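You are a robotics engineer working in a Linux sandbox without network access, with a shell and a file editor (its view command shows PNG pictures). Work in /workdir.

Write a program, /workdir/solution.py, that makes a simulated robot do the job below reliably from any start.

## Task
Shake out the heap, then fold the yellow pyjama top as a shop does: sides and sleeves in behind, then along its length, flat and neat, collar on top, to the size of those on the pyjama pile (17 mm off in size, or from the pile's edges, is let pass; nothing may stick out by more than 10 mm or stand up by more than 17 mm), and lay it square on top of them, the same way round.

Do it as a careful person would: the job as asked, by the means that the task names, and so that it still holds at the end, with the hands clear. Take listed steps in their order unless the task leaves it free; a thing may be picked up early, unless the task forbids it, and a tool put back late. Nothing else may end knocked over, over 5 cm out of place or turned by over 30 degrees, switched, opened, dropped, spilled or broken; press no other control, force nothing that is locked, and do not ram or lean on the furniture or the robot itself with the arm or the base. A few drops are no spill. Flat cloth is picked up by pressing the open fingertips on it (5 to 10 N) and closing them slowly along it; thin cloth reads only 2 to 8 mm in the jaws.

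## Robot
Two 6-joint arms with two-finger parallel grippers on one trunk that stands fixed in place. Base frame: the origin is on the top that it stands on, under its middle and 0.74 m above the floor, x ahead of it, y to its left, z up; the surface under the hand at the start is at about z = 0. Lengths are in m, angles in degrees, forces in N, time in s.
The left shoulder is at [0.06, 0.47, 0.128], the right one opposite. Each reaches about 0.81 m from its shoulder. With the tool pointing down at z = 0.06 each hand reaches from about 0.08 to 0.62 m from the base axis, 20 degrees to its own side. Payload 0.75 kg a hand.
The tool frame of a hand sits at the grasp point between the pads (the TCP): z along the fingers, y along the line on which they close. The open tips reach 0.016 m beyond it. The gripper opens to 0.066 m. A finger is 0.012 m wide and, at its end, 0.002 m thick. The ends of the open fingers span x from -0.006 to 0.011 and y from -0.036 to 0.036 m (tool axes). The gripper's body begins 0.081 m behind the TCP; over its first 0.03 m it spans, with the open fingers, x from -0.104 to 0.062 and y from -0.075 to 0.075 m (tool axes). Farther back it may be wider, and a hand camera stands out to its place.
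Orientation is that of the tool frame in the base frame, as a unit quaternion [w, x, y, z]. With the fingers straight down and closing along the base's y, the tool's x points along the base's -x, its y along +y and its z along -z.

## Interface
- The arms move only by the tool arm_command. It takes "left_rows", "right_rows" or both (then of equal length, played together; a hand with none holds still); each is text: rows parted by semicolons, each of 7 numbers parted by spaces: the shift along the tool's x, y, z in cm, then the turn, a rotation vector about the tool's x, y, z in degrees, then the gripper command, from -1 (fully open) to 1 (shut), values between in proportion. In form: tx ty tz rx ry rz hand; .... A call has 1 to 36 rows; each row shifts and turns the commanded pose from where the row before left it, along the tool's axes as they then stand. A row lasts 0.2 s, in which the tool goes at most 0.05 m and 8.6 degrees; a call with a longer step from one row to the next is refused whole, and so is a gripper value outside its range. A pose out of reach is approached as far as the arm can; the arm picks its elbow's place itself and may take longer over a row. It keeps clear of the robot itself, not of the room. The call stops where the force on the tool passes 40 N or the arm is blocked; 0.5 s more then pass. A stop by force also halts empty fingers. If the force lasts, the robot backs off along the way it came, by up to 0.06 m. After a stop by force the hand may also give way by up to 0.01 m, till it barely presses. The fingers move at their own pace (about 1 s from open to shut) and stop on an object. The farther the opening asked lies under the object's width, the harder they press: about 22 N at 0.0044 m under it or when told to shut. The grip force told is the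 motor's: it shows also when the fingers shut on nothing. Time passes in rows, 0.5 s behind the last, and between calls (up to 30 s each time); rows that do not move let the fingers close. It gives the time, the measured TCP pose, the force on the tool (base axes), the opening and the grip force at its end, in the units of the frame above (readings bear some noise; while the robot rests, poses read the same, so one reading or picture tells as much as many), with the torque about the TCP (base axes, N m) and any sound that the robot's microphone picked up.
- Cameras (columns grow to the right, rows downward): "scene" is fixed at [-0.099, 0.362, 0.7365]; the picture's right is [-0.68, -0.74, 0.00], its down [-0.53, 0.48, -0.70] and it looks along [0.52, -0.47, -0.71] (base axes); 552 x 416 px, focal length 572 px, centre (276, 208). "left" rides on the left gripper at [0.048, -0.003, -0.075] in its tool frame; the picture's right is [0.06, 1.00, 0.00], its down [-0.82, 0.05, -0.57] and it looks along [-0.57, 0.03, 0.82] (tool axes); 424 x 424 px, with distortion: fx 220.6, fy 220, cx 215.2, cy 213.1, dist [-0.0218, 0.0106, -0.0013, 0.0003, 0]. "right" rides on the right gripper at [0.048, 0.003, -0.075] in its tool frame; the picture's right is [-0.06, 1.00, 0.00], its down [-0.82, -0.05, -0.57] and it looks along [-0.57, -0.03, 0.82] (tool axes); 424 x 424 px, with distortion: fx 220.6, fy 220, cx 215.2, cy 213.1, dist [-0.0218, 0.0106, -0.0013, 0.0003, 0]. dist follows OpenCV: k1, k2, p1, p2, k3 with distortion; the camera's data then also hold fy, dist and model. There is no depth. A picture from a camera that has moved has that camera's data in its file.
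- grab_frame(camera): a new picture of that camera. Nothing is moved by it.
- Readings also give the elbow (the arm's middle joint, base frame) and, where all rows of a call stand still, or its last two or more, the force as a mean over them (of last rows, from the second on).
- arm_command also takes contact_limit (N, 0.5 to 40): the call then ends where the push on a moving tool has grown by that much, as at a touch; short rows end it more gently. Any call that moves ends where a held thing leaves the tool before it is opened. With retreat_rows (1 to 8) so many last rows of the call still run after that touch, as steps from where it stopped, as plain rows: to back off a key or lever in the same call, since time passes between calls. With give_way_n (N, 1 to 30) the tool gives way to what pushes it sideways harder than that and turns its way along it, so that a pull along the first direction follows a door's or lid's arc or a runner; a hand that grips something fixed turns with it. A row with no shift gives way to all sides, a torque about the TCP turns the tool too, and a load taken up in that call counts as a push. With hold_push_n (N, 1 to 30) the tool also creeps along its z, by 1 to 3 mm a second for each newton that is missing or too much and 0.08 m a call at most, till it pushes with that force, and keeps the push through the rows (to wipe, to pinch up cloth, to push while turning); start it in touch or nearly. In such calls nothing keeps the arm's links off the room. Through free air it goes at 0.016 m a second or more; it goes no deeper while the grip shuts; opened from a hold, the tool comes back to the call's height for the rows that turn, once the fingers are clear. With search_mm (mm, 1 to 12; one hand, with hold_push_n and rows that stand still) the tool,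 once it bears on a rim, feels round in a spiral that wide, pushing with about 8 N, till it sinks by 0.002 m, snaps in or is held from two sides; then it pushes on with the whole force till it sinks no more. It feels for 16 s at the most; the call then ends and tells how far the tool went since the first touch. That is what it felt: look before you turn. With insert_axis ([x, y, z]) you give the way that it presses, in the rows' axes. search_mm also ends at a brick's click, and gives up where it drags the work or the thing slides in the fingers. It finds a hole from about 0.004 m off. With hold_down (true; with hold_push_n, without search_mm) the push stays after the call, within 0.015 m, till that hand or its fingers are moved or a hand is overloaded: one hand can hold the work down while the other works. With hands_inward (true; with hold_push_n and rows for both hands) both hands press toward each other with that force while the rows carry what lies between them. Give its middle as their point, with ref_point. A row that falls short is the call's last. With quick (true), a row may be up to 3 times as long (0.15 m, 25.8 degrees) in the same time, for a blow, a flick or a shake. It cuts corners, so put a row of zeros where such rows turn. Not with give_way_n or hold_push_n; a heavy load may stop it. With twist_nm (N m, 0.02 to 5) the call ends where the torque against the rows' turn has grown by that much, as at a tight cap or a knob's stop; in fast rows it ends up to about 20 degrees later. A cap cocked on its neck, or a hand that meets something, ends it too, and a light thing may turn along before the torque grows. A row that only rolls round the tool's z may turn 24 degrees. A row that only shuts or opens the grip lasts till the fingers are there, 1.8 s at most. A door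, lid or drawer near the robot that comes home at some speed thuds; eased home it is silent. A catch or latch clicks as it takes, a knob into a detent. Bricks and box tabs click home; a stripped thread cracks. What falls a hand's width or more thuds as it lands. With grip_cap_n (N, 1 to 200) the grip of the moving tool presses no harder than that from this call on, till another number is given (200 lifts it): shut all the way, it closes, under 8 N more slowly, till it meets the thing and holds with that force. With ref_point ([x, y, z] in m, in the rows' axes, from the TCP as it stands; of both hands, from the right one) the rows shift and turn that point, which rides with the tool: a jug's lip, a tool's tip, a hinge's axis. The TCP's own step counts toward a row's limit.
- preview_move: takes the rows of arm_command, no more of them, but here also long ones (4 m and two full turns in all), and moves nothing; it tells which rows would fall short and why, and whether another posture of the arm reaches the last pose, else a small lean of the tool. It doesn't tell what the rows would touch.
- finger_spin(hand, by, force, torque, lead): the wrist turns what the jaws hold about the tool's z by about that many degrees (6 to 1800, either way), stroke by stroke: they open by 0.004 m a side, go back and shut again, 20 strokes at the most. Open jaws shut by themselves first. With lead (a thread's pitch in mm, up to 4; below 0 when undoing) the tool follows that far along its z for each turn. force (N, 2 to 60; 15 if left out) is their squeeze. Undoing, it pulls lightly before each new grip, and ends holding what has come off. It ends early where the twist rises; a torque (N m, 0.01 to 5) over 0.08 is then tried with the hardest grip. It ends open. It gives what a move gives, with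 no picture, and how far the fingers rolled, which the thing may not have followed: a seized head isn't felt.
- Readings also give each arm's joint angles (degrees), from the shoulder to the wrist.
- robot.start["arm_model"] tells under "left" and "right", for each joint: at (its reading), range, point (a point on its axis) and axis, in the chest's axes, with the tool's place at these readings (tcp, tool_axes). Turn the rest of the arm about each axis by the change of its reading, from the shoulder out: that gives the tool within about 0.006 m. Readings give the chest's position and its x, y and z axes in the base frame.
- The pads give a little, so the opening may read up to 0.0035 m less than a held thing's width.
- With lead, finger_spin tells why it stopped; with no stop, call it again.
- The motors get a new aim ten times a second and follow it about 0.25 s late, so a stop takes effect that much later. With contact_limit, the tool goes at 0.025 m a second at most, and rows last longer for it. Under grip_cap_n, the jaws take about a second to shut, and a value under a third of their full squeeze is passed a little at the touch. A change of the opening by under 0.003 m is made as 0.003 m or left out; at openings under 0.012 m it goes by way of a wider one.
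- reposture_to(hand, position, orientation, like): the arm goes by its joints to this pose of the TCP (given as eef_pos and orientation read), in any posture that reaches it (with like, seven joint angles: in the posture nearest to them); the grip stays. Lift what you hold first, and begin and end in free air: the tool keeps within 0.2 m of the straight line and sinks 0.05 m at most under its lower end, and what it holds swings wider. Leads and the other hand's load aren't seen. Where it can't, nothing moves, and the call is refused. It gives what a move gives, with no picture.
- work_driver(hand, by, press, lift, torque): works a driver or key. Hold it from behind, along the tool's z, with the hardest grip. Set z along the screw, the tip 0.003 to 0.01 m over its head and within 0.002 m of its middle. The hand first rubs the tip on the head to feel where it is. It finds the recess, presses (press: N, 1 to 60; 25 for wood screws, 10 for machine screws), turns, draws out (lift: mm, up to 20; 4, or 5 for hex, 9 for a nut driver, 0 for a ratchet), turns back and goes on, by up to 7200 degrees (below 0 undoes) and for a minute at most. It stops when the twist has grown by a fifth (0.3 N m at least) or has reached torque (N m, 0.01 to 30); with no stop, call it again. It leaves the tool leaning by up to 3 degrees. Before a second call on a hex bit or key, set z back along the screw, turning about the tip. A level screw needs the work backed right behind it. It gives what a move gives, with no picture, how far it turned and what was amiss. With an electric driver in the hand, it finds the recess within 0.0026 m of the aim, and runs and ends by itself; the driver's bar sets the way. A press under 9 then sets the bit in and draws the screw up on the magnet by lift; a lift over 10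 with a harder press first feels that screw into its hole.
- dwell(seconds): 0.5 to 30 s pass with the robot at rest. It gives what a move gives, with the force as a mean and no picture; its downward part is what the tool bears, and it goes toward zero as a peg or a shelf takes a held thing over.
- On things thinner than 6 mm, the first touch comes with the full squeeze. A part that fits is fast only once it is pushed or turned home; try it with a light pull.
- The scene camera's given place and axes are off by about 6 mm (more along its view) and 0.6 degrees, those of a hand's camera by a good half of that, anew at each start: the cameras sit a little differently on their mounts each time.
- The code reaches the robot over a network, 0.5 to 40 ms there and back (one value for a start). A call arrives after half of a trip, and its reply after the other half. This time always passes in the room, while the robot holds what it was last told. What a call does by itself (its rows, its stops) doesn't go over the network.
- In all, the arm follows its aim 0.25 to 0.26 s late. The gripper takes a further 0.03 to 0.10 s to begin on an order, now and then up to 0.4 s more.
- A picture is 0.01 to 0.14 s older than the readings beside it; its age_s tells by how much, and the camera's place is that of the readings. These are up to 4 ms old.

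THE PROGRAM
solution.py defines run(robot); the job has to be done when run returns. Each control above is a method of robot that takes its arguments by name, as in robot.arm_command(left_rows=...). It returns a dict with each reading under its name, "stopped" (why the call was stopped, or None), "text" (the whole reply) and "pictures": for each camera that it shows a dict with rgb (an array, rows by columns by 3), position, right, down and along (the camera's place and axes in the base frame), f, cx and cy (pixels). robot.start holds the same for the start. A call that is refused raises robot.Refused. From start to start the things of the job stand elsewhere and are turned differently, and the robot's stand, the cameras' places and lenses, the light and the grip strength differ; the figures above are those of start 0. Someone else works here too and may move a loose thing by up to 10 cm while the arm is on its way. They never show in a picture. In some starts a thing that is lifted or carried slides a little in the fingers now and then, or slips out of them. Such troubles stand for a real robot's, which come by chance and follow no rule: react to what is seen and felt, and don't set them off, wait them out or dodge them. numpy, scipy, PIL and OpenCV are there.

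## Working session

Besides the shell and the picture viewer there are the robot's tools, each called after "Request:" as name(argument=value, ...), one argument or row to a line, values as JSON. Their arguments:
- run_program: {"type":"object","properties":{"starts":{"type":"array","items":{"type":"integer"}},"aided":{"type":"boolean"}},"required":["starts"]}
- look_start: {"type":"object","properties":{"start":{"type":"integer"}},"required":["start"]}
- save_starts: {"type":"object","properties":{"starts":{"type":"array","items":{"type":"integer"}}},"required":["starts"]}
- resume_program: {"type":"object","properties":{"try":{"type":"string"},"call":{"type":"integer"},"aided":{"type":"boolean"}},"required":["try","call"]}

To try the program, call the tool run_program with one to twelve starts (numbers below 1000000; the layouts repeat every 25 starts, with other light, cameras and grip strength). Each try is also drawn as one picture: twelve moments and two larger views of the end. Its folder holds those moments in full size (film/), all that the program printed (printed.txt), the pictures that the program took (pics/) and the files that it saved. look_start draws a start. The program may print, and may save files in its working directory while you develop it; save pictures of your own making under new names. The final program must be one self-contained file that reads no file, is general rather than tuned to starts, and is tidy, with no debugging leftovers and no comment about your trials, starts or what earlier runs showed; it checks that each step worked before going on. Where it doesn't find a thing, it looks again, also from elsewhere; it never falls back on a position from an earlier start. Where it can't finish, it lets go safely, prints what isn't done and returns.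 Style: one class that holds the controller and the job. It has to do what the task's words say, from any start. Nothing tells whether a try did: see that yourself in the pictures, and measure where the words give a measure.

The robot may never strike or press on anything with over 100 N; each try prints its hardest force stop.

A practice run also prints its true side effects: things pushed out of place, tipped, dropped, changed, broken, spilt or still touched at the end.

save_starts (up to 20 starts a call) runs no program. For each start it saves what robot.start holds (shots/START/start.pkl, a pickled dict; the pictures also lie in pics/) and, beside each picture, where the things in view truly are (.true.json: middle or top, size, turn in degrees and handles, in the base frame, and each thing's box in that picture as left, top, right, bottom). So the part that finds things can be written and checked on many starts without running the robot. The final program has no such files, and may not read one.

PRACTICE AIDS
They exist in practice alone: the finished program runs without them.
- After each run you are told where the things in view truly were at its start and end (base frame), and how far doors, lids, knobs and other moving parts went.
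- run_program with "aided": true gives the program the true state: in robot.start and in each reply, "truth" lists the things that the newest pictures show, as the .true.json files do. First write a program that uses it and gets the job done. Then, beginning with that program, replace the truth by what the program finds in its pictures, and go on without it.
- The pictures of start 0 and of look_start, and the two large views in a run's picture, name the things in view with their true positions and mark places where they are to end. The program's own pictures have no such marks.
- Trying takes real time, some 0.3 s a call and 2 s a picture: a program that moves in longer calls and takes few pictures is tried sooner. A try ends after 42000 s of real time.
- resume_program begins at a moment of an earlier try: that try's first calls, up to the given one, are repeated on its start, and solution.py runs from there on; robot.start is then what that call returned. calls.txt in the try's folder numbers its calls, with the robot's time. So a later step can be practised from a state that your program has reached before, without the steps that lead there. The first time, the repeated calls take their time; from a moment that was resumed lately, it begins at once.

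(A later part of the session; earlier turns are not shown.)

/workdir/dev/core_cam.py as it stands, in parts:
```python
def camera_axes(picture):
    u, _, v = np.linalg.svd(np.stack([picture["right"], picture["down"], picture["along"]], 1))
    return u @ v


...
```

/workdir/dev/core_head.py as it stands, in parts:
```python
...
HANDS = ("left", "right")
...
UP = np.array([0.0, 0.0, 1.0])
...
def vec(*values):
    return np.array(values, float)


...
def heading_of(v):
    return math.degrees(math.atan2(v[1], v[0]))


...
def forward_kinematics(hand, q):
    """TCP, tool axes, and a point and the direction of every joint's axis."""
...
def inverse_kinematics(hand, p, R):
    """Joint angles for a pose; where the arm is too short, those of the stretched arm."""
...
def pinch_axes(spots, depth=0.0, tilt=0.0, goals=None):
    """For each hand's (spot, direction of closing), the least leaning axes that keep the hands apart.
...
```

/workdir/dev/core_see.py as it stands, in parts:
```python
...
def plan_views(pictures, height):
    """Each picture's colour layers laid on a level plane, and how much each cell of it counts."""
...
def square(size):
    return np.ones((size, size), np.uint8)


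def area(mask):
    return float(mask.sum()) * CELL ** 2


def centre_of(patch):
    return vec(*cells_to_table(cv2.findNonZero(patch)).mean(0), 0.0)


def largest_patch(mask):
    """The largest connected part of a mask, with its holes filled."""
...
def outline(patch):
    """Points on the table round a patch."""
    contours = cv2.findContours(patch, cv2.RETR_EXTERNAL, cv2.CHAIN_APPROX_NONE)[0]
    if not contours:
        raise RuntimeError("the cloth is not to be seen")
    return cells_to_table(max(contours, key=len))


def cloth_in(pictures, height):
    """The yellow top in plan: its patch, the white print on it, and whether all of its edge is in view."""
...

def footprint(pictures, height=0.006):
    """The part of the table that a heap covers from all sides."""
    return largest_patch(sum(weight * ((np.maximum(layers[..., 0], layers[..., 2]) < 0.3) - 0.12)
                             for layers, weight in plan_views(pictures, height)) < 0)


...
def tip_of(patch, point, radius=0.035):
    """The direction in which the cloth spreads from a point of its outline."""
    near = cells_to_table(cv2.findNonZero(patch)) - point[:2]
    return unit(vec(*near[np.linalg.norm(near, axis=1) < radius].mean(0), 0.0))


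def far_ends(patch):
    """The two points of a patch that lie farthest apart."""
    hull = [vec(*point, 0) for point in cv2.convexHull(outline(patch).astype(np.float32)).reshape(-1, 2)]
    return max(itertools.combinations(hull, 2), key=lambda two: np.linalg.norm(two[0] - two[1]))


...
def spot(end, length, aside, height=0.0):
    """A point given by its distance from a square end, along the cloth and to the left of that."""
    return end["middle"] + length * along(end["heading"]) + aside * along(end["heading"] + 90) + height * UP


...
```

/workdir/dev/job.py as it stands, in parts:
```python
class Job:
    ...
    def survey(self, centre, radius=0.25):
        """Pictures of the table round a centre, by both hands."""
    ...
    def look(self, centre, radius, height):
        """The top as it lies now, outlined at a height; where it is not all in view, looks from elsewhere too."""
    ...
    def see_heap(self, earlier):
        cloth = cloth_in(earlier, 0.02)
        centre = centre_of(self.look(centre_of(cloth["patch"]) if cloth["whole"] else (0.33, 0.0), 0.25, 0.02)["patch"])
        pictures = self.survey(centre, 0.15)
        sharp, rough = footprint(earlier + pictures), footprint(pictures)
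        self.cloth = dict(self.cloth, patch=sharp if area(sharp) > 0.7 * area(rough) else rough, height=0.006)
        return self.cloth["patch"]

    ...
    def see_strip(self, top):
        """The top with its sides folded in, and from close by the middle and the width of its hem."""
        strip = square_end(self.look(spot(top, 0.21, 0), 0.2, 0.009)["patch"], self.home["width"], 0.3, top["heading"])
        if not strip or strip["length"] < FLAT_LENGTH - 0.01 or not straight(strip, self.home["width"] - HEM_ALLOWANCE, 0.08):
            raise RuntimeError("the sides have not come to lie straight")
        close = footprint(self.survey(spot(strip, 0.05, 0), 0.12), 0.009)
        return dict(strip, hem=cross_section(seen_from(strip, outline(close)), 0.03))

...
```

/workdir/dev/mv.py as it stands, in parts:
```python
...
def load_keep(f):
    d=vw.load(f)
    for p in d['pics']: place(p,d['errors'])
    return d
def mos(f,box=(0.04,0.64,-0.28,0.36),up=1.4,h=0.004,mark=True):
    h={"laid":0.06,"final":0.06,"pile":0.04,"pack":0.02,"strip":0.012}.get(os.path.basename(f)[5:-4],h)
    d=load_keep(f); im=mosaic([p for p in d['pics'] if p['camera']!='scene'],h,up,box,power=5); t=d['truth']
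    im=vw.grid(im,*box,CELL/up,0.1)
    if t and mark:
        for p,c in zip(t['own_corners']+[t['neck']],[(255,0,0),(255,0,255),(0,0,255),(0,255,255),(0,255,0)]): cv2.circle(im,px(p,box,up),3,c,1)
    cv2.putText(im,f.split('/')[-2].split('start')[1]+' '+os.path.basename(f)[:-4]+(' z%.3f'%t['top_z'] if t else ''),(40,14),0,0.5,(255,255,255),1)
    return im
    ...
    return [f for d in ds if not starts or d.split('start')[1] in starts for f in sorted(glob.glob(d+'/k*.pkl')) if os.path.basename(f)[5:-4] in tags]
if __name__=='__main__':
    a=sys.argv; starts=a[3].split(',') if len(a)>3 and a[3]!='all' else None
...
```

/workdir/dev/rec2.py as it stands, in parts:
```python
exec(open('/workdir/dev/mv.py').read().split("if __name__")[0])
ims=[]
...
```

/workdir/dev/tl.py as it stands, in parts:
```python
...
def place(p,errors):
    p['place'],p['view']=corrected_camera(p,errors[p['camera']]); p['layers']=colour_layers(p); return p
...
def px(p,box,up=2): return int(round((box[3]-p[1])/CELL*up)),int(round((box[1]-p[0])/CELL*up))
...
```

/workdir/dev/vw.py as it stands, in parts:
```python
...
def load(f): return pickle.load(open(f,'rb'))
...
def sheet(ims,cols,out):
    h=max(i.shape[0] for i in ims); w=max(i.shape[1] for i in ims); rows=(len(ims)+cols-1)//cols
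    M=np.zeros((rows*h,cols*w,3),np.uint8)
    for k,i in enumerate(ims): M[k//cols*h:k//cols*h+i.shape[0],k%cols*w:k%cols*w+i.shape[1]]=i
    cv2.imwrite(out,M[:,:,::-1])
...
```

View /workdir/pics/v.png

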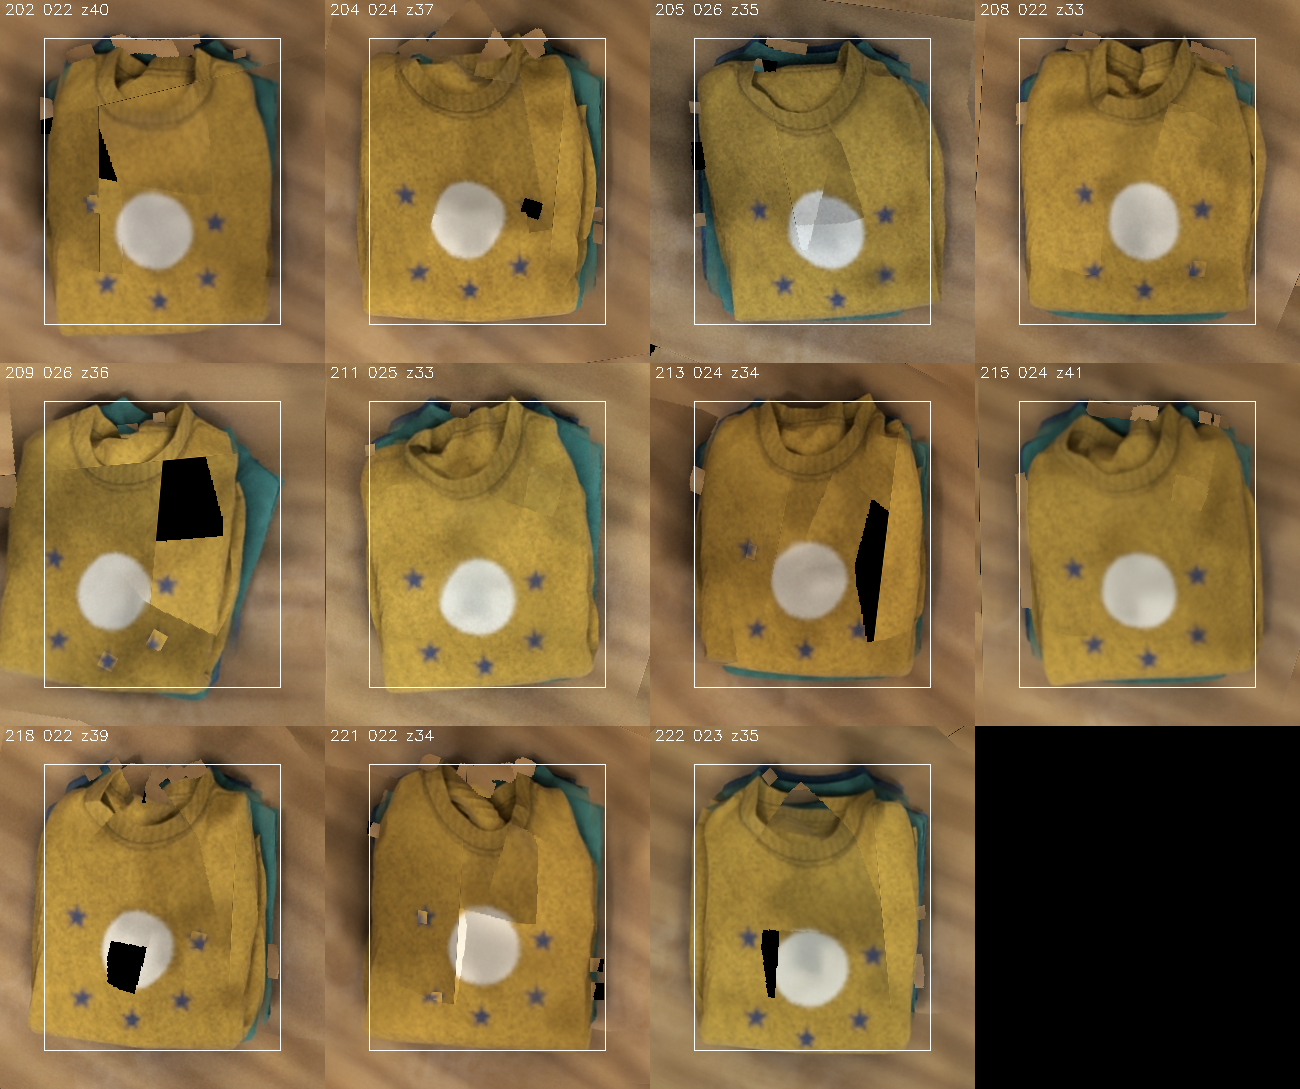

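```bash
cd /workdir/dev; cat tl.py | head -30; cat > /tmp/h217.py <<'E'
exec(open('/workdir/dev/mv.py').read().split("if __name__")[0])
ims=[]
for f in ['/workdir/runs/033_start217/k003_heap.pkl','/workdir/runs/031_start142/k003_heap.pkl','/workdir/runs/033_start218/k003_heap.pkl','/workdir/runs/033_start202/k003_heap.pkl']:
    d=load_keep(f); d2=load_keep(f.replace('k003','k002'))
    patch=footprint(d['pics']+d2['pics'])
    ends = dict(zip(HANDS, sorted(far_ends(patch), key=lambda end: -end[1])))
    inward = {hand: tip_of(patch, end) for hand, end in ends.items()}
    g={hand: (ends[hand] + 0.018 * inward[hand], np.cross(UP, inward[hand])) for hand in HANDS}
    print(f[-25:],{h:(ends[h].round(3),round(heading_of(inward[h]))) for h in HANDS})
    for sub in (g,{'left':g['left']},{'right':g['right']}):
        try:
            ax=pinch_axes(sub); print('  ',{h:(round(heading_of(R[:,1])),round(math.degrees(math.acos(-R[2,2])))) for h,R in ax.items()})
        except RuntimeError as e: print('  ',list(sub),e)
    box=(0.12,0.46,-0.1,0.26); im=mos(f,box,up=2)
    for p in outline(patch)[::2]: cv2.circle(im,px(p,box,2),1,(255,255,255),-1)
    for h in HANDS: cv2.circle(im,px(ends[h],box,2),5,(255,0,0),1)
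    ims.append(im)
vw.sheet(ims,4,'/workdir/pics/v.png')
E
python3 /tmp/h217.py; ls /workdir/runs/033_start217 /workdir/runs/033_start217/pics | head -40
```

```text
"""offline helpers"""
import sys,glob,pickle,os,numpy as np,cv2,time
sys.path.insert(0,'/workdir/dev'); import vw
for _f in ('core_head','core_cam','core_see'): exec(open(f'/workdir/dev/{_f}.py').read())
def old_picture(f):
    d=vw.load(f); p=dict(d['pic']); p['camera']=d['cam']; p['axes']=camera_axes(p); p['position']=np.asarray(p['position'],float)
    if d['cam']!='scene': p['joints']=np.array(d['read'][d['cam']+'_joint angles'])[[0,1,3,4,5,6]]*JOINT_SIGN[d['cam']]
    p['tag']=d['tag']; p['truth']=d.get('truth'); return p
def place(p,errors):
    p['place'],p['view']=corrected_camera(p,errors[p['camera']]); p['layers']=colour_layers(p); return p
def mosaic(pics,height=0.003,up=2,box=(0.0,0.7,-0.55,0.45),power=3):
    """rgb mosaic, +x up, +y left"""
    x0,x1,y0,y1=box; res=CELL/up
    X,Y=np.meshgrid(np.arange(x1,x0,-res),np.arange(y1,y0,-res),indexing='ij'); P=np.stack([X,Y,np.full(X.shape,height)],-1)
    acc=np.zeros(X.shape+(3,),'f4'); W=np.zeros(X.shape,'f4')
    for p in pics:
        uv,d=project(p,P); ok=cv2.remap(p['layers'][...,3].copy(),uv,None,cv2.INTER_LINEAR)>252
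        im=cv2.remap(p['rgb'],uv,None,cv2.INTER_CUBIC).astype('f4')
        m=(p['layers'][...,0]>204)&(p['layers'][...,3]>0)
        g=np.array([175,135,60])/np.median(p['rgb'][m],0) if m.sum()>500 else 1.0
        st=(p['place'][2]-height)/np.linalg.norm(P-p['place'],axis=2)
        w=np.minimum(cv2.distanceTransform(ok.astype('u1'),cv2.DIST_L2,3)/15,1)*(np.clip(st-0.35,0,1)**2/d**2)**power
        acc+=im*g*w[...,None]; W+=w
    return np.clip(acc/(W[...,None]+1e-12),0,255).astype('u1')
def px(p,box,up=2): return int(round((box[3]-p[1])/CELL*up)),int(round((box[1]-p[0])/CELL*up))
def show_mask(m): return np.ascontiguousarray(m[::-1,::-1])
33_start217/k003_heap.pkl {'left': (array([0.21 , 0.204, 0.   ]), -60), 'right': (array([ 0.336, -0.002,  0.   ]), 99)}
   {'left': (30, 0), 'right': (9, 20)}
   {'left': (30, 0)}
   {'right': (-171, 0)}
31_start142/k003_heap.pkl {'left': (array([0.208, 0.202, 0.   ]), -60), 'right': (array([ 0.332, -0.002,  0.   ]), 93)}
   {'left': (30, 20), 'right': (163, 0)}
   {'left': (30, 0)}
   {'right': (-177, 0)}
33_start218/k003_heap.pkl {'left': (array([0.218, 0.154, 0.   ]), -61), 'right': (array([ 0.338, -0.056,  0.   ]), 93)}
   {'left': (29, 10), 'right': (3, 10)}
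   {'left': (29, 0)}
   {'right': (-177, 0)}
33_start202/k003_heap.pkl {'left': (array([0.234, 0.154, 0.   ]), -83), 'right': (array([ 0.358, -0.058,  0.   ]), 122)}
   {'left': (7, 0), 'right': (32, 10)}
   {'left': (7, 0)}
   {'right': (-148, 0)}
/workdir/runs/033_start217:
calls.txt
film
film.png
k001_pile.pkl
k002_heap.pkl
k003_heap.pkl
k004_g_mishap.pkl
k005_heap.pkl
k006_heap.pkl
k007_g_mishap.pkl
k008_heap.pkl
k009_heap.pkl
k010_g_mishap.pkl
log.txt
pics
printed.txt
solution.py

/workdir/runs/033_start217/pics:
000_left.json
000_left.png
000_right.json
000_right.png
000_scene.json
000_scene.png
005_left.json
005_left.png
008_left.json
008_left.png
012_left.json
012_left.png
015_left.json
015_left.png
018_left.json
018_left.png
022_left.json
022_left.png
025_left.json
025_left.png
```

View /workdir/pics/v.png

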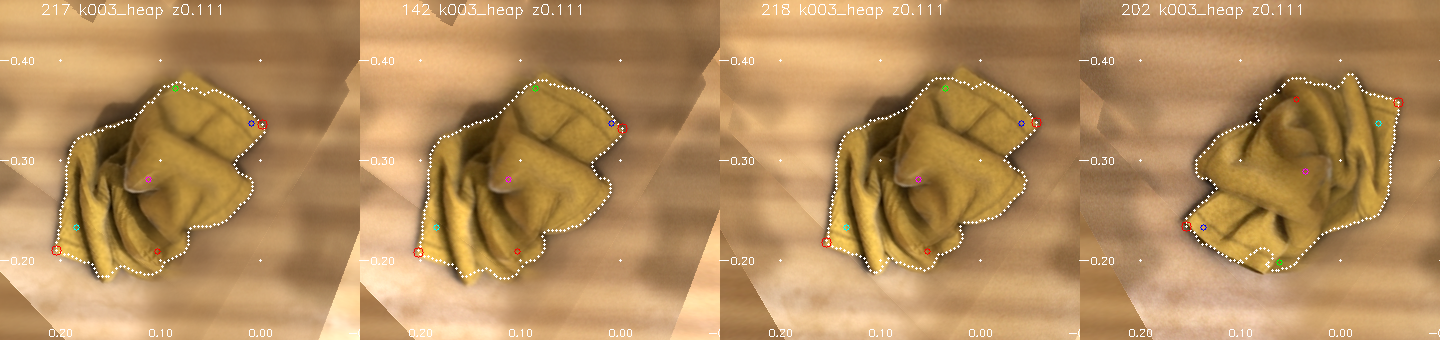

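```bash
cd /workdir/dev; cat core_cam.py; cat ../runs/033_start217/pics/005_left.json; head -12 ../runs/033_start217/calls.txt | cut -c1-200
```

```text
def camera_axes(picture):
    u, _, v = np.linalg.svd(np.stack([picture["right"], picture["down"], picture["along"]], 1))
    return u @ v


def lens(picture):
    K = np.array([[picture["f"], 0, picture["cx"]], [0, picture.get("fy", picture["f"]), picture["cy"]], [0, 0, 1]], float)
    return K, np.asarray(picture.get("dist", np.zeros(5)), float)


def sight_rays(picture, pixels):
    """Unit directions, in the camera's axes, of pixels."""
    flat = cv2.undistortPoints(np.asarray(pixels, float).reshape(-1, 1, 2), *lens(picture)).reshape(-1, 2)
    rays = np.c_[flat, np.ones(len(flat))]
    return rays / np.linalg.norm(rays, axis=1, keepdims=True)


def finger_mask(picture):
    """The pixels that the open fingers hide in a hand camera's picture."""
    mask = np.zeros(picture["rgb"].shape[:2], np.uint8)
    if "dist" in picture:
        cv2.fillPoly(mask, [np.array([(160, 150), (0, 188), (0, 424), (80, 424), (165, 195)]),
                            np.array([(278, 150), (424, 188), (424, 424), (345, 424), (275, 195)])], 1)
    return mask


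def features(picture):
    """Sight rays and descriptors of the picture's distinct spots, the black robot left out."""
    rgb = picture["rgb"]
    value = cv2.GaussianBlur(rgb.max(2), (0, 0), 2)
    hidden = cv2.dilate((value < 0.42 * np.median(value)).astype(np.uint8), np.ones((7, 7), np.uint8)) | finger_mask(picture)
    spots, described = cv2.SIFT_create(700, contrastThreshold=0.012).detectAndCompute(
        cv2.cvtColor(rgb, cv2.COLOR_RGB2GRAY), 255 * (1 - hidden))
    if len(spots) < 2:
        return np.zeros((0, 3)), np.zeros((0, 128), np.float32)
    return sight_rays(picture, [s.pt for s in spots]), np.sqrt(described / (described.sum(1, keepdims=True) + 1e-9))


def corrected_camera(picture, errors):
    """Place and axes of a camera, given the errors of its mount and of its arm's joint readings."""
    position, axes = np.asarray(picture["position"], float), picture["axes"]
    mount_turn = cv2.Rodrigues(errors[6:9])[0]
    if picture["camera"] == "scene":
        return position + errors[9:], mount_turn @ axes
    p, R = forward_kinematics(picture["camera"], picture["joints"])[:2]
    q, S = forward_kinematics(picture["camera"], picture["joints"] + np.degrees(errors[:6]))[:2]
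    return q + S @ (R.T @ (position - p) + errors[9:]), S @ mount_turn @ R.T @ axes


def calibrate(pictures):
    """Errors of joints and mounts that make the sight rays to matching spots meet; and the rays that do, per camera."""
    found = [features(picture) for picture in pictures]
    matcher, pairs = cv2.BFMatcher(), []
    for i, (rays_i, described_i) in enumerate(found):
        for j, (rays_j, described_j) in enumerate(found[:i]):
            if min(len(rays_i), len(rays_j)) < 2 or np.linalg.norm(pictures[i]["position"] - pictures[j]["position"]) < 0.02:
                continue
            good = [m for m, second in matcher.knnMatch(described_i, described_j, k=2) if m.distance < 0.78 * second.distance]
            if len(good) >= 6:
                pairs += [(i, j, *rays_i[m.queryIdx], *rays_j[m.trainIdx]) for m in good]
    if not pairs:
        raise RuntimeError("the cameras show nothing to take their bearings from")
    pairs = np.array(pairs)
    first, second = pairs[:, 0].astype(int), pairs[:, 1].astype(int)
    cameras = HANDS + ("scene",)
    owner = np.array([cameras.index(picture["camera"]) for picture in pictures])
    arm_spread = [0.02, 0.01, 0.01] + [0.06] * 3 + [0.005] * 3 + [0.003] * 3
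    spread = np.array(arm_spread * 2 + [1e-6] * 6 + [0.008] * 3 + [0.006] * 3)

    def misses(x):
        placed = [corrected_camera(picture, x.reshape(3, 12)[k]) for picture, k in zip(pictures, owner)]
        positions, axes = np.array([c[0] for c in placed]), np.array([c[1] for c in placed])
        a = np.einsum("nij,nj->ni", axes[first], pairs[:, 2:5])
        b = np.einsum("nij,nj->ni", axes[second], pairs[:, 5:8])
        base = positions[first] - positions[second]
        normal_a, normal_b = np.cross(base, a), np.cross(base, b)
        return (a * normal_b).sum(1) / np.sqrt((normal_a ** 2).sum(1) + (normal_b ** 2).sum(1) + 1e-12)

    x = np.zeros(len(spread))
    for scale in [0.06] * 3 + [0.03] * 3 + [0.012] * 3 + [0.006] * 3 + [0.003] * 5:
        miss = misses(x)
        weight = 0.3 / scale ** 2 / (1 + (miss / scale) ** 2) ** 2
        slopes = np.stack([(misses(x + 1e-6 * step) - miss) / 1e-6 for step in np.eye(len(x))], 1)
        x -= np.linalg.solve(slopes.T @ (slopes * weight[:, None]) + np.diag(spread ** -2.0),
                             slopes.T @ (weight * miss) + x / spread ** 2)
    meet = np.abs(misses(x)) < 0.004
    support = {camera: int(np.sum(meet & ((owner[first] == k) | (owner[second] == k)))) for k, camera in enumerate(cameras)}
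    return dict(zip(cameras, x.reshape(3, 12))), support


{"position": [0.2637, 0.3974, 0.4177], "right": [-0.7316, 0.4695, -0.4943], "down": [0.5769, 0.8126, -0.0821], "along": [0.3632, -0.3453, -0.8653], "f": 220.6, "cx": 215.2, "cy": 213.1, "fy": 220.0, "dist": [-0.0218, 0.0106, -0.0013, 0.0003, 0], "model": "radial", "age_s": 0.046}1 2.7 s arm_command
2 4.9 s arm_command
3 5.9 s dwell
4 5.9 s grab_frame
5 7.0 s arm_command
6 8.0 s dwell
7 8.0 s grab_frame
8 10.2 s arm_command
9 11.2 s dwell
10 11.2 s grab_frame
11 13.0 s arm_command
12 14.0 s dwell
```

```bash
cd /workdir/dev; cat > bh.py <<'E'
"""bh.py run starts: heap patch with the bearing pictures"""
exec(open('/workdir/dev/mv.py').read().split("if __name__")[0])
import json
def bearings(dd,d):
    out=[]
    for hand in HANDS:
        ref=next(p for p in d['pics'] if p['camera']==hand); p,R=forward_kinematics(hand,ref['joints'])[:2]
        M,m=R.T@ref['axes'],R.T@(ref['position']-p)
        for f in [f for f in sorted(glob.glob(f'{dd}/pics/*_{hand}.json')) if '000_' not in f][:13]:
            q=json.load(open(f)); q['rgb']=cv2.imread(f[:-4]+'png')[...,::-1].copy(); q['camera']=hand; q['position']=vec(*q['position']); q['axes']=camera_axes(q)
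            S=q['axes']@M.T; q['joints']=inverse_kinematics(hand,q['position']-S@m,S); out.append(place(q,d['errors']))
    return out
if __name__=='__main__':
  ims=[]
  for dd in sorted(glob.glob(f'/workdir/runs/{sys.argv[1]}_start*')):
    if sys.argv[2]!='all' and dd.split('start')[1] not in sys.argv[2].split(','): continue
    f=sorted(glob.glob(dd+'/k*_heap.pkl'))[1]; d=load_keep(f); early=bearings(dd,d)
    sharp,rough=footprint(early+d['pics']),footprint(d['pics']); patch=sharp if area(sharp)>0.7*area(rough) else rough
    ends = dict(zip(HANDS, sorted(far_ends(patch), key=lambda end: -end[1])))
    inward = {hand: tip_of(patch, end) for hand, end in ends.items()}
    g={hand: (ends[hand] + 0.018 * inward[hand], np.cross(UP, inward[hand])) for hand in HANDS}
    print(f[-25:],round(area(sharp),4),round(area(rough),4),{h:(ends[h].round(3),round(heading_of(inward[h]))) for h in HANDS},end=' ')
    try: ax=pinch_axes(g); print({h:(round(heading_of(R[:,1])),round(math.degrees(math.acos(-R[2,2])))) for h,R in ax.items()})
    except RuntimeError as e: print(e)
    box=(0.12,0.46,-0.1,0.26); im=mos(f,box,up=2)
    for p in outline(patch)[::2]: cv2.circle(im,px(p,box,2),1,(255,255,255),-1)
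    for h in HANDS: cv2.circle(im,px(ends[h],box,2),5,(255,0,0),1)
    ims.append(im)
  vw.sheet(ims,4,'/workdir/pics/v.png')
E
python3 bh.py 033 217,218,202
```

```text
33_start202/k003_heap.pkl 0.0278 0.028 {'left': (array([0.236, 0.156, 0.   ]), -87), 'right': (array([ 0.358, -0.054,  0.   ]), 125)} {'left': (3, 0), 'right': (35, 5)}
33_start217/k003_heap.pkl 0.0294 0.0271 {'left': (array([ 0.73 , -0.566,  0.   ]), -145), 'right': (array([ 0.1, -0.6,  0. ]), 31)} the cloth lies where the hands cannot pinch it
33_start218/k003_heap.pkl 0.0276 0.0277 {'left': (array([0.218, 0.154, 0.   ]), -60), 'right': (array([ 0.34 , -0.056,  0.   ]), 96)} {'left': (30, 0), 'right': (6, 20)}
```

```bash
cd /workdir/dev; python3 - <<'E'
s=open('core_see.py').read()
a='''def footprint(pictures, height=0.006):
    """The part of the table that a heap covers from all sides."""
    return largest_patch(sum(weight * ((np.maximum(layers[..., 0], layers[..., 2]) < 0.3) - 0.12)
                             for layers, weight in plan_views(pictures, height)) < 0)
'''
b='''def footprint(pictures, patch, height=0.006):
    """The part of the table, at or near a patch, that cloth covers from all sides."""
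    bare = sum(weight * ((np.maximum(layers[..., 0], layers[..., 2]) < 0.3) - 0.12) for layers, weight in plan_views(pictures, height))
    return largest_patch((bare < 0) & cv2.dilate(patch, square(41)))
'''
assert a in s; open('core_see.py','w').write(s.replace(a,b))
j=open('job.py').read()
a='''        centre = centre_of(self.look(centre_of(cloth["patch"]) if cloth["whole"] else (0.33, 0.0), 0.25, 0.02)["patch"])
        pictures = self.survey(centre, 0.15)
        sharp, rough = footprint(earlier + pictures), footprint(pictures)
'''
b='''        patch = self.look(centre_of(cloth["patch"]) if cloth["whole"] else (0.33, 0.0), 0.25, 0.02)["patch"]
        pictures = self.survey(centre_of(patch), 0.15)
        sharp, rough = footprint(earlier + pictures, patch), footprint(pictures, patch)
'''
assert a in j; j=j.replace(a,b)
a='''footprint(self.survey(spot(strip, 0.05, 0), 0.12), 0.009)'''
b='''footprint(self.survey(spot(strip, 0.05, 0), 0.12), self.cloth["patch"], 0.009)'''
assert a in j; j=j.replace(a,b)
open('job.py','w').write(j)
t=open('bh.py').read()
t=t.replace("sharp,rough=footprint(early+d['pics']),footprint(d['pics'])","c=cloth_in(load_keep(sorted(glob.glob(dd+'/k*_heap.pkl'))[0])['pics'],0.02)['patch']; e=cloth_in(early,0.02); print(centre_of(e['patch']).round(2),e['whole']); sharp,rough=footprint(early+d['pics'],c),footprint(d['pics'],c)")
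open('bh.py','w').write(t)
E
python3 bh.py 033 217; grep -n footprint fake2.py; grep -A200 "WAY_INTO" ../runs/033_start209/log.txt | grep -v SQUARE_END | sed -e "s/'corners.*PILES/PILES/" -e "s/{'hold_push_n[^}]*}/PUSH/" | cut -c1-235 | head -75
```

```text
[0.28 0.1  0.  ] True
33_start217/k003_heap.pkl 0.027 0.0271 {'left': (array([0.208, 0.204, 0.   ]), -58), 'right': (array([ 0.336, -0.002,  0.   ]), 99)} {'left': (32, 0), 'right': (9, 20)}
[424.1 2035 #341] WAY_INTO_REACH (0.19499999999999998, 0)
[426.5 2037 #342]    6  l [0.327 0.32  0.322] e[-1.  1. -5.] F[-1.6, 0.2, -2.2] g0.0658 r [ 0.334 -0.319  0.321] e[ 7.  1. -8.] F[3.6, -0.1, 2.9] g0.0655 
[428.8 2039 #343]    9  r [ 0.279 -0.485  0.151] e[ 1.  1. -1.] F[2.6, -2.0, 0.8] g0.0655 
[430.3 2040 #344]    5  r [ 0.279 -0.487  0.012] e[ 1. -1.  0.] F[1.3, -0.1, 1.9] g0.0655 
[434.6 2047 #345]    19  r [ 0.282 -0.254  0.009] e[-5. -4. -3.] F[-3.2, -2.4, 0.9] g0.0655 
[436.0 2048 #346]    4  r [ 0.281 -0.279  0.138] e[ -4.   0. -14.] F[0.3, -0.4, -2.4] g0.0655 
[438.1 2050 #347]    8  r [ 0.195 -0.168  0.271] e[ 0. -3. -6.] F[-0.7, -3.7, -2.6] g0.0655 
[440.2 2052 #350]    3  r [ 0.262 -0.131  0.273] e[-3. -1. -5.] F[-2.3, -5.3, -4.3] g0.0655 
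[442.7 2054 #353]    5  r [ 0.271 -0.255  0.27 ] e[ 1.  3. -7.] F[2.4, 2.0, 2.5] g0.0655 
[444.8 2056 #356]    3  r [ 0.322 -0.177  0.271] e[-1.  0. -6.] F[-4.7, -3.7, -4.2] g0.0655 
[445.8 2057 #358] KEEP 15 pile {'centre': [0.261, 0.054, 0.014], PILES {True: ([0.293, -0.157, 0.031], -90.0), False: ([0.304, -0.155, 0.01], -90.0)}
[445.8 2057 #358] FIND_PILE {'middle': array([ 0.294, -0.162,  0.   ]), 'heading': -0.28, 'width': 0.186, 'fit': 0.969, 'length': 0.226}
[448.0 2059 #359]    6  l [0.163 0.322 0.28 ] e[ 3.  0. -2.] F[2.2, 0.0, 2.0] g0.0658 r [ 0.17  -0.071  0.162] e[  1.   2. -16.] F[1.5, 4.4, 1.3] g0.0655 
[450.1 2061 #363]    3  l [0.167 0.314 0.276] e[ 1.  1. -2.] F[0.8, -0.8, 2.4] g0.0658 r [ 0.213 -0.068  0.165] e[ -0.   2. -15.] F[1.0, 4.8, 1.2] g0.0655 
[453.0 2064 #367]    6  l [0.256 0.17  0.175] e[-2.  5. -4.] F[-1.0, 2.1, -0.7] g0.0658 r [ 0.256 -0.074  0.172] e[-3. -3. -7.] F[-2.8, -3.9, -1.8] g0.0655 
[454.0 2066 #370] KEEP 16 pack {'centre': [0.261, 0.054, 0.014], PILES {True: ([0.293, -0.157, 0.031], -90.0), False: ([0.304, -0.155, 0.01], -90.0)}
[454.0 2067 #370] STRAIGHT True
[454.0 2067 #370] SEE_PACK {'middle': array([0.37 , 0.051, 0.   ]), 'heading': -178.814, 'width': 0.173, 'fit': 0.942, 'length': 0.242, 'hem': 0.179, 'hem_width': 0.154}
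[457.8 2069 #371]    13  l [0.198 0.126 0.136] e[-1.  1. -1.] F[0.0, 0.7, 2.2] g0.0658 r [ 0.201 -0.025  0.135] e[ 1.  0. -2.] F[0.6, -0.7, 1.8] g0.0655 
[457.8 2071 #373] BARED 0.0
[459.0 2071 #374]    3  l [0.199 0.125 0.042] e[ 0.  0. -0.] F[-0.2, -0.1, 1.2] g0.0658 r [ 0.199 -0.026  0.041] e[-1.  0. -1.] F[0.6, -0.1, 1.6] g0.0655 
[460.2 2077 #375]    3  l [0.2   0.126 0.017] e[ 0.  1. -0.] F[0.4, -0.2, 1.8] g0.0658 
[464.1 2148 #376]    16 PUSH l [0.216 0.101 0.006] e[-1.  0.  1.] F[-1.7, 2.6, 10.2] g0.0073 
[464.1 2148 #376] PINCH lay_on_pile left 0.0073
[465.2 2175 #377]    3  r [ 0.198 -0.023  0.023] e[-3.  2.  6.] F[-1.5, 1.0, 9.7] g0.0655 
[473.7 2420 #378]    16 PUSH r [ 0.216 -0.003  0.009] e[-3.  0.  4.] F[-3.5, -2.9, 8.5] g0.0073 
[473.7 2420 #378] PINCH lay_on_pile right 0.0073
[476.4 2475 #379]    11  l [0.317 0.113 0.231] e[-4.  1. -4.] F[-3.1, 2.9, -1.8] g0.007 r [ 0.324 -0.008  0.229] e[-3.  1. -6.] F[-4.5, -5.0, -4.7] g0.007 
[476.4 2478 #382] KEEP 17 g_lay_o {'centre': [0.318, 0.06, 0.168], PILES {True: ([0.302, -0.163, 0.031], -106.0), False: ([0.307, -0.158, 0.01], -94.0)}
[479.6 2525 #383]    13  l [ 0.14  -0.102  0.219] e[-1.  1. -6.] F[-1.3, 6.0, -1.8] g0.007 r [ 0.145 -0.219  0.221] e[ 1.  4. -5.] F[1.5, 3.8, 2.3] g0.007 
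[479.6 2527 #386] KEEP 18 g_lay_o {'centre': [0.142, -0.159, 0.159], PILES {True: ([0.302, -0.163, 0.031], -106.0), False: ([0.307, -0.158, 0.01], -94.0)}
[482.7 2591 #387]    13  l [ 0.303 -0.102  0.058] e[-5.  1. -4.] F[-2.8, 4.2, 0.9] g0.007 r [ 0.305 -0.224  0.061] e[-5. -1. -1.] F[-2.8, -0.4, 1.2] g0.0066 
[482.7 2593 #390] KEEP 19 g_lay_o {'centre': [0.242, -0.158, 0.054], PILES {True: ([0.302, -0.163, 0.031], -106.0), False: ([0.307, -0.158, 0.01], -94.0)}
[485.1 2633 #391]    7  l [ 0.338 -0.078  0.15 ] e[ -1.  -0. -31.] F[1.1, 0.4, -1.3] g0.0318 r [ 0.341 -0.248  0.166] e[ -1.  -1. -16.] F[0.3, 0.3, -3.4] g0.0318 
[489.4 2640 #392]    16  l [0.333 0.319 0.324] e[ 5.  0. -4.] F[3.2, -0.8, 2.0] g0.0661 
[495.6 2644 #394]    25  r [ 0.184 -0.151  0.201] e[-1. -2. -4.] F[-0.8, -4.6, -2.9] g0.0658 
[498.7 2647 #398]    4  r [ 0.293 -0.024  0.208] e[-1. -3. -8.] F[-4.4, -6.6, -3.4] g0.0658 
[503.0 2650 #401]    14  r [ 0.442 -0.186  0.204] e[ 2.  3. -9.] F[3.5, 2.1, 2.9] g0.0658 
[507.8 2654 #404]    16  r [ 0.275 -0.218  0.204] e[  4.   2. -10.] F[3.6, 2.7, 1.7] g0.0658 
[508.8 2655 #406] KEEP 20 laid {'centre': [0.247, -0.156, 0.052], PILES {True: ([0.302, -0.163, 0.031], -106.0), False: ([0.307, -0.158, 0.01], -94.0)}
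[508.8 2655 #406] OVERHANGS [[ 0.0152 -0.1139]
 [-0.0185  0.0225]]
[508.8 2655 #406] OVERHANGS [[-0.0528  0.0325]
 [ 0.0165 -0.0227]]
[511.9 2657 #407]    12  r [ 0.335 -0.319  0.32 ] e[ 7.  0. -8.] F[3.6, 0.5, 2.8] g0.0658 
[515.9 2660 #408]    15  l [ 0.324 -0.11   0.164] e[-0.  4. -8.] F[-3.8, 5.9, -2.0] g0.0399 r [ 0.326 -0.22   0.175] e[-0.  0.  2.] F[0.8, -0.1, 1.2] g0.0399 
[515.9 2661 #410] BARED 0.0
[517.1 2664 #411]    3  l [ 0.325 -0.112  0.075] e[ 1.  2. -3.] F[1.4, -1.2, 1.1] g0.0399 r [ 0.326 -0.22   0.081] e[-0. -0.  3.] F[0.8, -0.6, 2.4] g0.0399 
[518.2 2685 #412]    3  l [ 0.324 -0.115  0.053] e[-0. -1.  0.] F[1.8, -0.9, 10.9] g0.0403 
[521.3 2765 #413]    13 PUSH l [ 0.313 -0.113  0.054] e[8. 1. 1.] F[6.6, -5.9, 8.5] g0.0077 
[521.3 2765 #413] PINCH draw_out left 0.0077
[522.4 2795 #414]    3  r [ 0.326 -0.221  0.056] e[ 0. -1.  3.] F[0.8, 0.1, 2.9] g0.0399 
[530.3 3022 #415]    13 PUSH r [ 0.311 -0.219  0.051] e[ 5.  1. -2.] F[6.1, 0.7, 9.5] g0.0063 
[530.3 3022 #415] PINCH draw_out right 0.0063
[532.0 3062 #416]    6  l [ 0.369 -0.111  0.059] e[-6.  2.  1.] F[-3.4, 5.4, 1.1] g0.0073 r [ 0.368 -0.221  0.057] e[-6. -2. -0.] F[-4.6, -2.6, 0.5] g0.0053 
[532.0 3065 #419] KEEP 21 g_draw_ {'centre': [0.29, -0.143, 0.055], PILES {True: ([0.302, -0.163, 0.031], -106.0), False: ([0.307, -0.158, 0.01], -94.0)}
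[538.6 3148 #420]    6  l [ 0.396 -0.115  0.148] e[ -0.  -2. -29.] F[-0.6, -0.2, -2.2] g0.0304 r [ 0.394 -0.22   0.162] e[ -2.  -0. -16.] F[0.3, 0.4, -1.7] g0.0301 
[542.2 3150 #421]    15  r [ 0.333 -0.318  0.321] e[ 5.  1. -8.] F[0.1, 0.9, -2.7] g0.0661 
[547.6 3153 #423]    16  l [ 0.341 -0.123  0.118] e[  0.   1. -23.] F[5.2, -6.5, 0.2] g0.0553 r [ 0.34  -0.24   0.141] e[-0.  0. -1.] F[0.2, 0.4, 2.6] g0.0549 
[551.2 3178 #425]    12  l [ 0.341 -0.122  0.105] e[ -1.   2. -36.] F[-0.2, 0.3, -1.9] g0.0553 r [ 0.338 -0.241  0.125] e[ -2.  -1. -17.] F[0.5, -0.2, -2.0] g0.0549 
[553.1 3180 #426]    6  l [ 0.278 -0.11   0.134] e[ 2.  2. -8.] F[-2.6, 7.4, -1.7] g0.0553 r [ 0.275 -0.206  0.134] e[-0. -0. -8.] F[3.0, 2.0, 0.0] g0.0549 
[556.0 3199 #427]    12  l [ 0.273 -0.109  0.118] e[ -3.   2. -24.] F[-1.2, 3.2, -2.0] g0.0553 r [ 0.271 -0.209  0.128] e[ -4.  -3. -14.] F[0.8, -0.1, -3.3] g0.0549 
[557.4 3200 #428]    3  l [ 0.277 -0.155  0.136] e[ 1.  2. -6.] F[0.4, -1.1, 2.1] g0.0553 r [ 0.272 -0.253  0.13 ] e[ -3.  -1. -12.] F[-0.2, 0.3, -2.8] g0.0549 
[560.8 3217 #429]    12  l [ 0.275 -0.156  0.104] e[ -0.   2. -37.] F[-0.4, 0.2, -1.3] g0.0546 r [ 0.273 -0.254  0.13 ] e[ -2.  -2. -12.] F[0.2, 0.2, -2.8] g0.0549 
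[564.7 3220 #430]    13  l [0.334 0.318 0.32 ] e[ 6. -1. -8.] F[3.0, -0.4, 1.9] g0.0661 
[569.2 3222 #431]    20  r [ 0.198 -0.171  0.201] e[ 0. -2. -4.] F[-1.6, -4.6, -2.6] g0.0661 
[571.6 3224 #434]    4  r [ 0.298 -0.057  0.203] e[-1. -2. -8.] F[-3.9, -6.7, -3.6] g0.0661 
[575.3 3227 #437]    11  r [ 0.468 -0.172  0.193] e[  2.   3. -23.] F[7.6, 5.5, 3.3] g0.0661 
[580.0 3230 #441]    12  r [ 0.289 -0.236  0.203] e[  3.   2. -10.] F[3.3, 3.0, 1.4] g0.0661 
[581.0 3232 #443] KEEP 22 laid {'centre': [0.289, -0.143, 0.053], PILES {True: ([0.302, -0.163, 0.031], -106.0), False: ([0.307, -0.158, 0.01], -94.0)}
[581.0 3232 #443] OVERHANGS [[-0.0265 -0.0537]
 [-0.1491  0.003 ]]
[581.0 3232 #443] OVERHANGS [[-0.0028  0.0027]
 [ 0.0382 -0.0268]]
[581.0 3232 #443] FAULT_OF the top has not come to lie square on the pile
```

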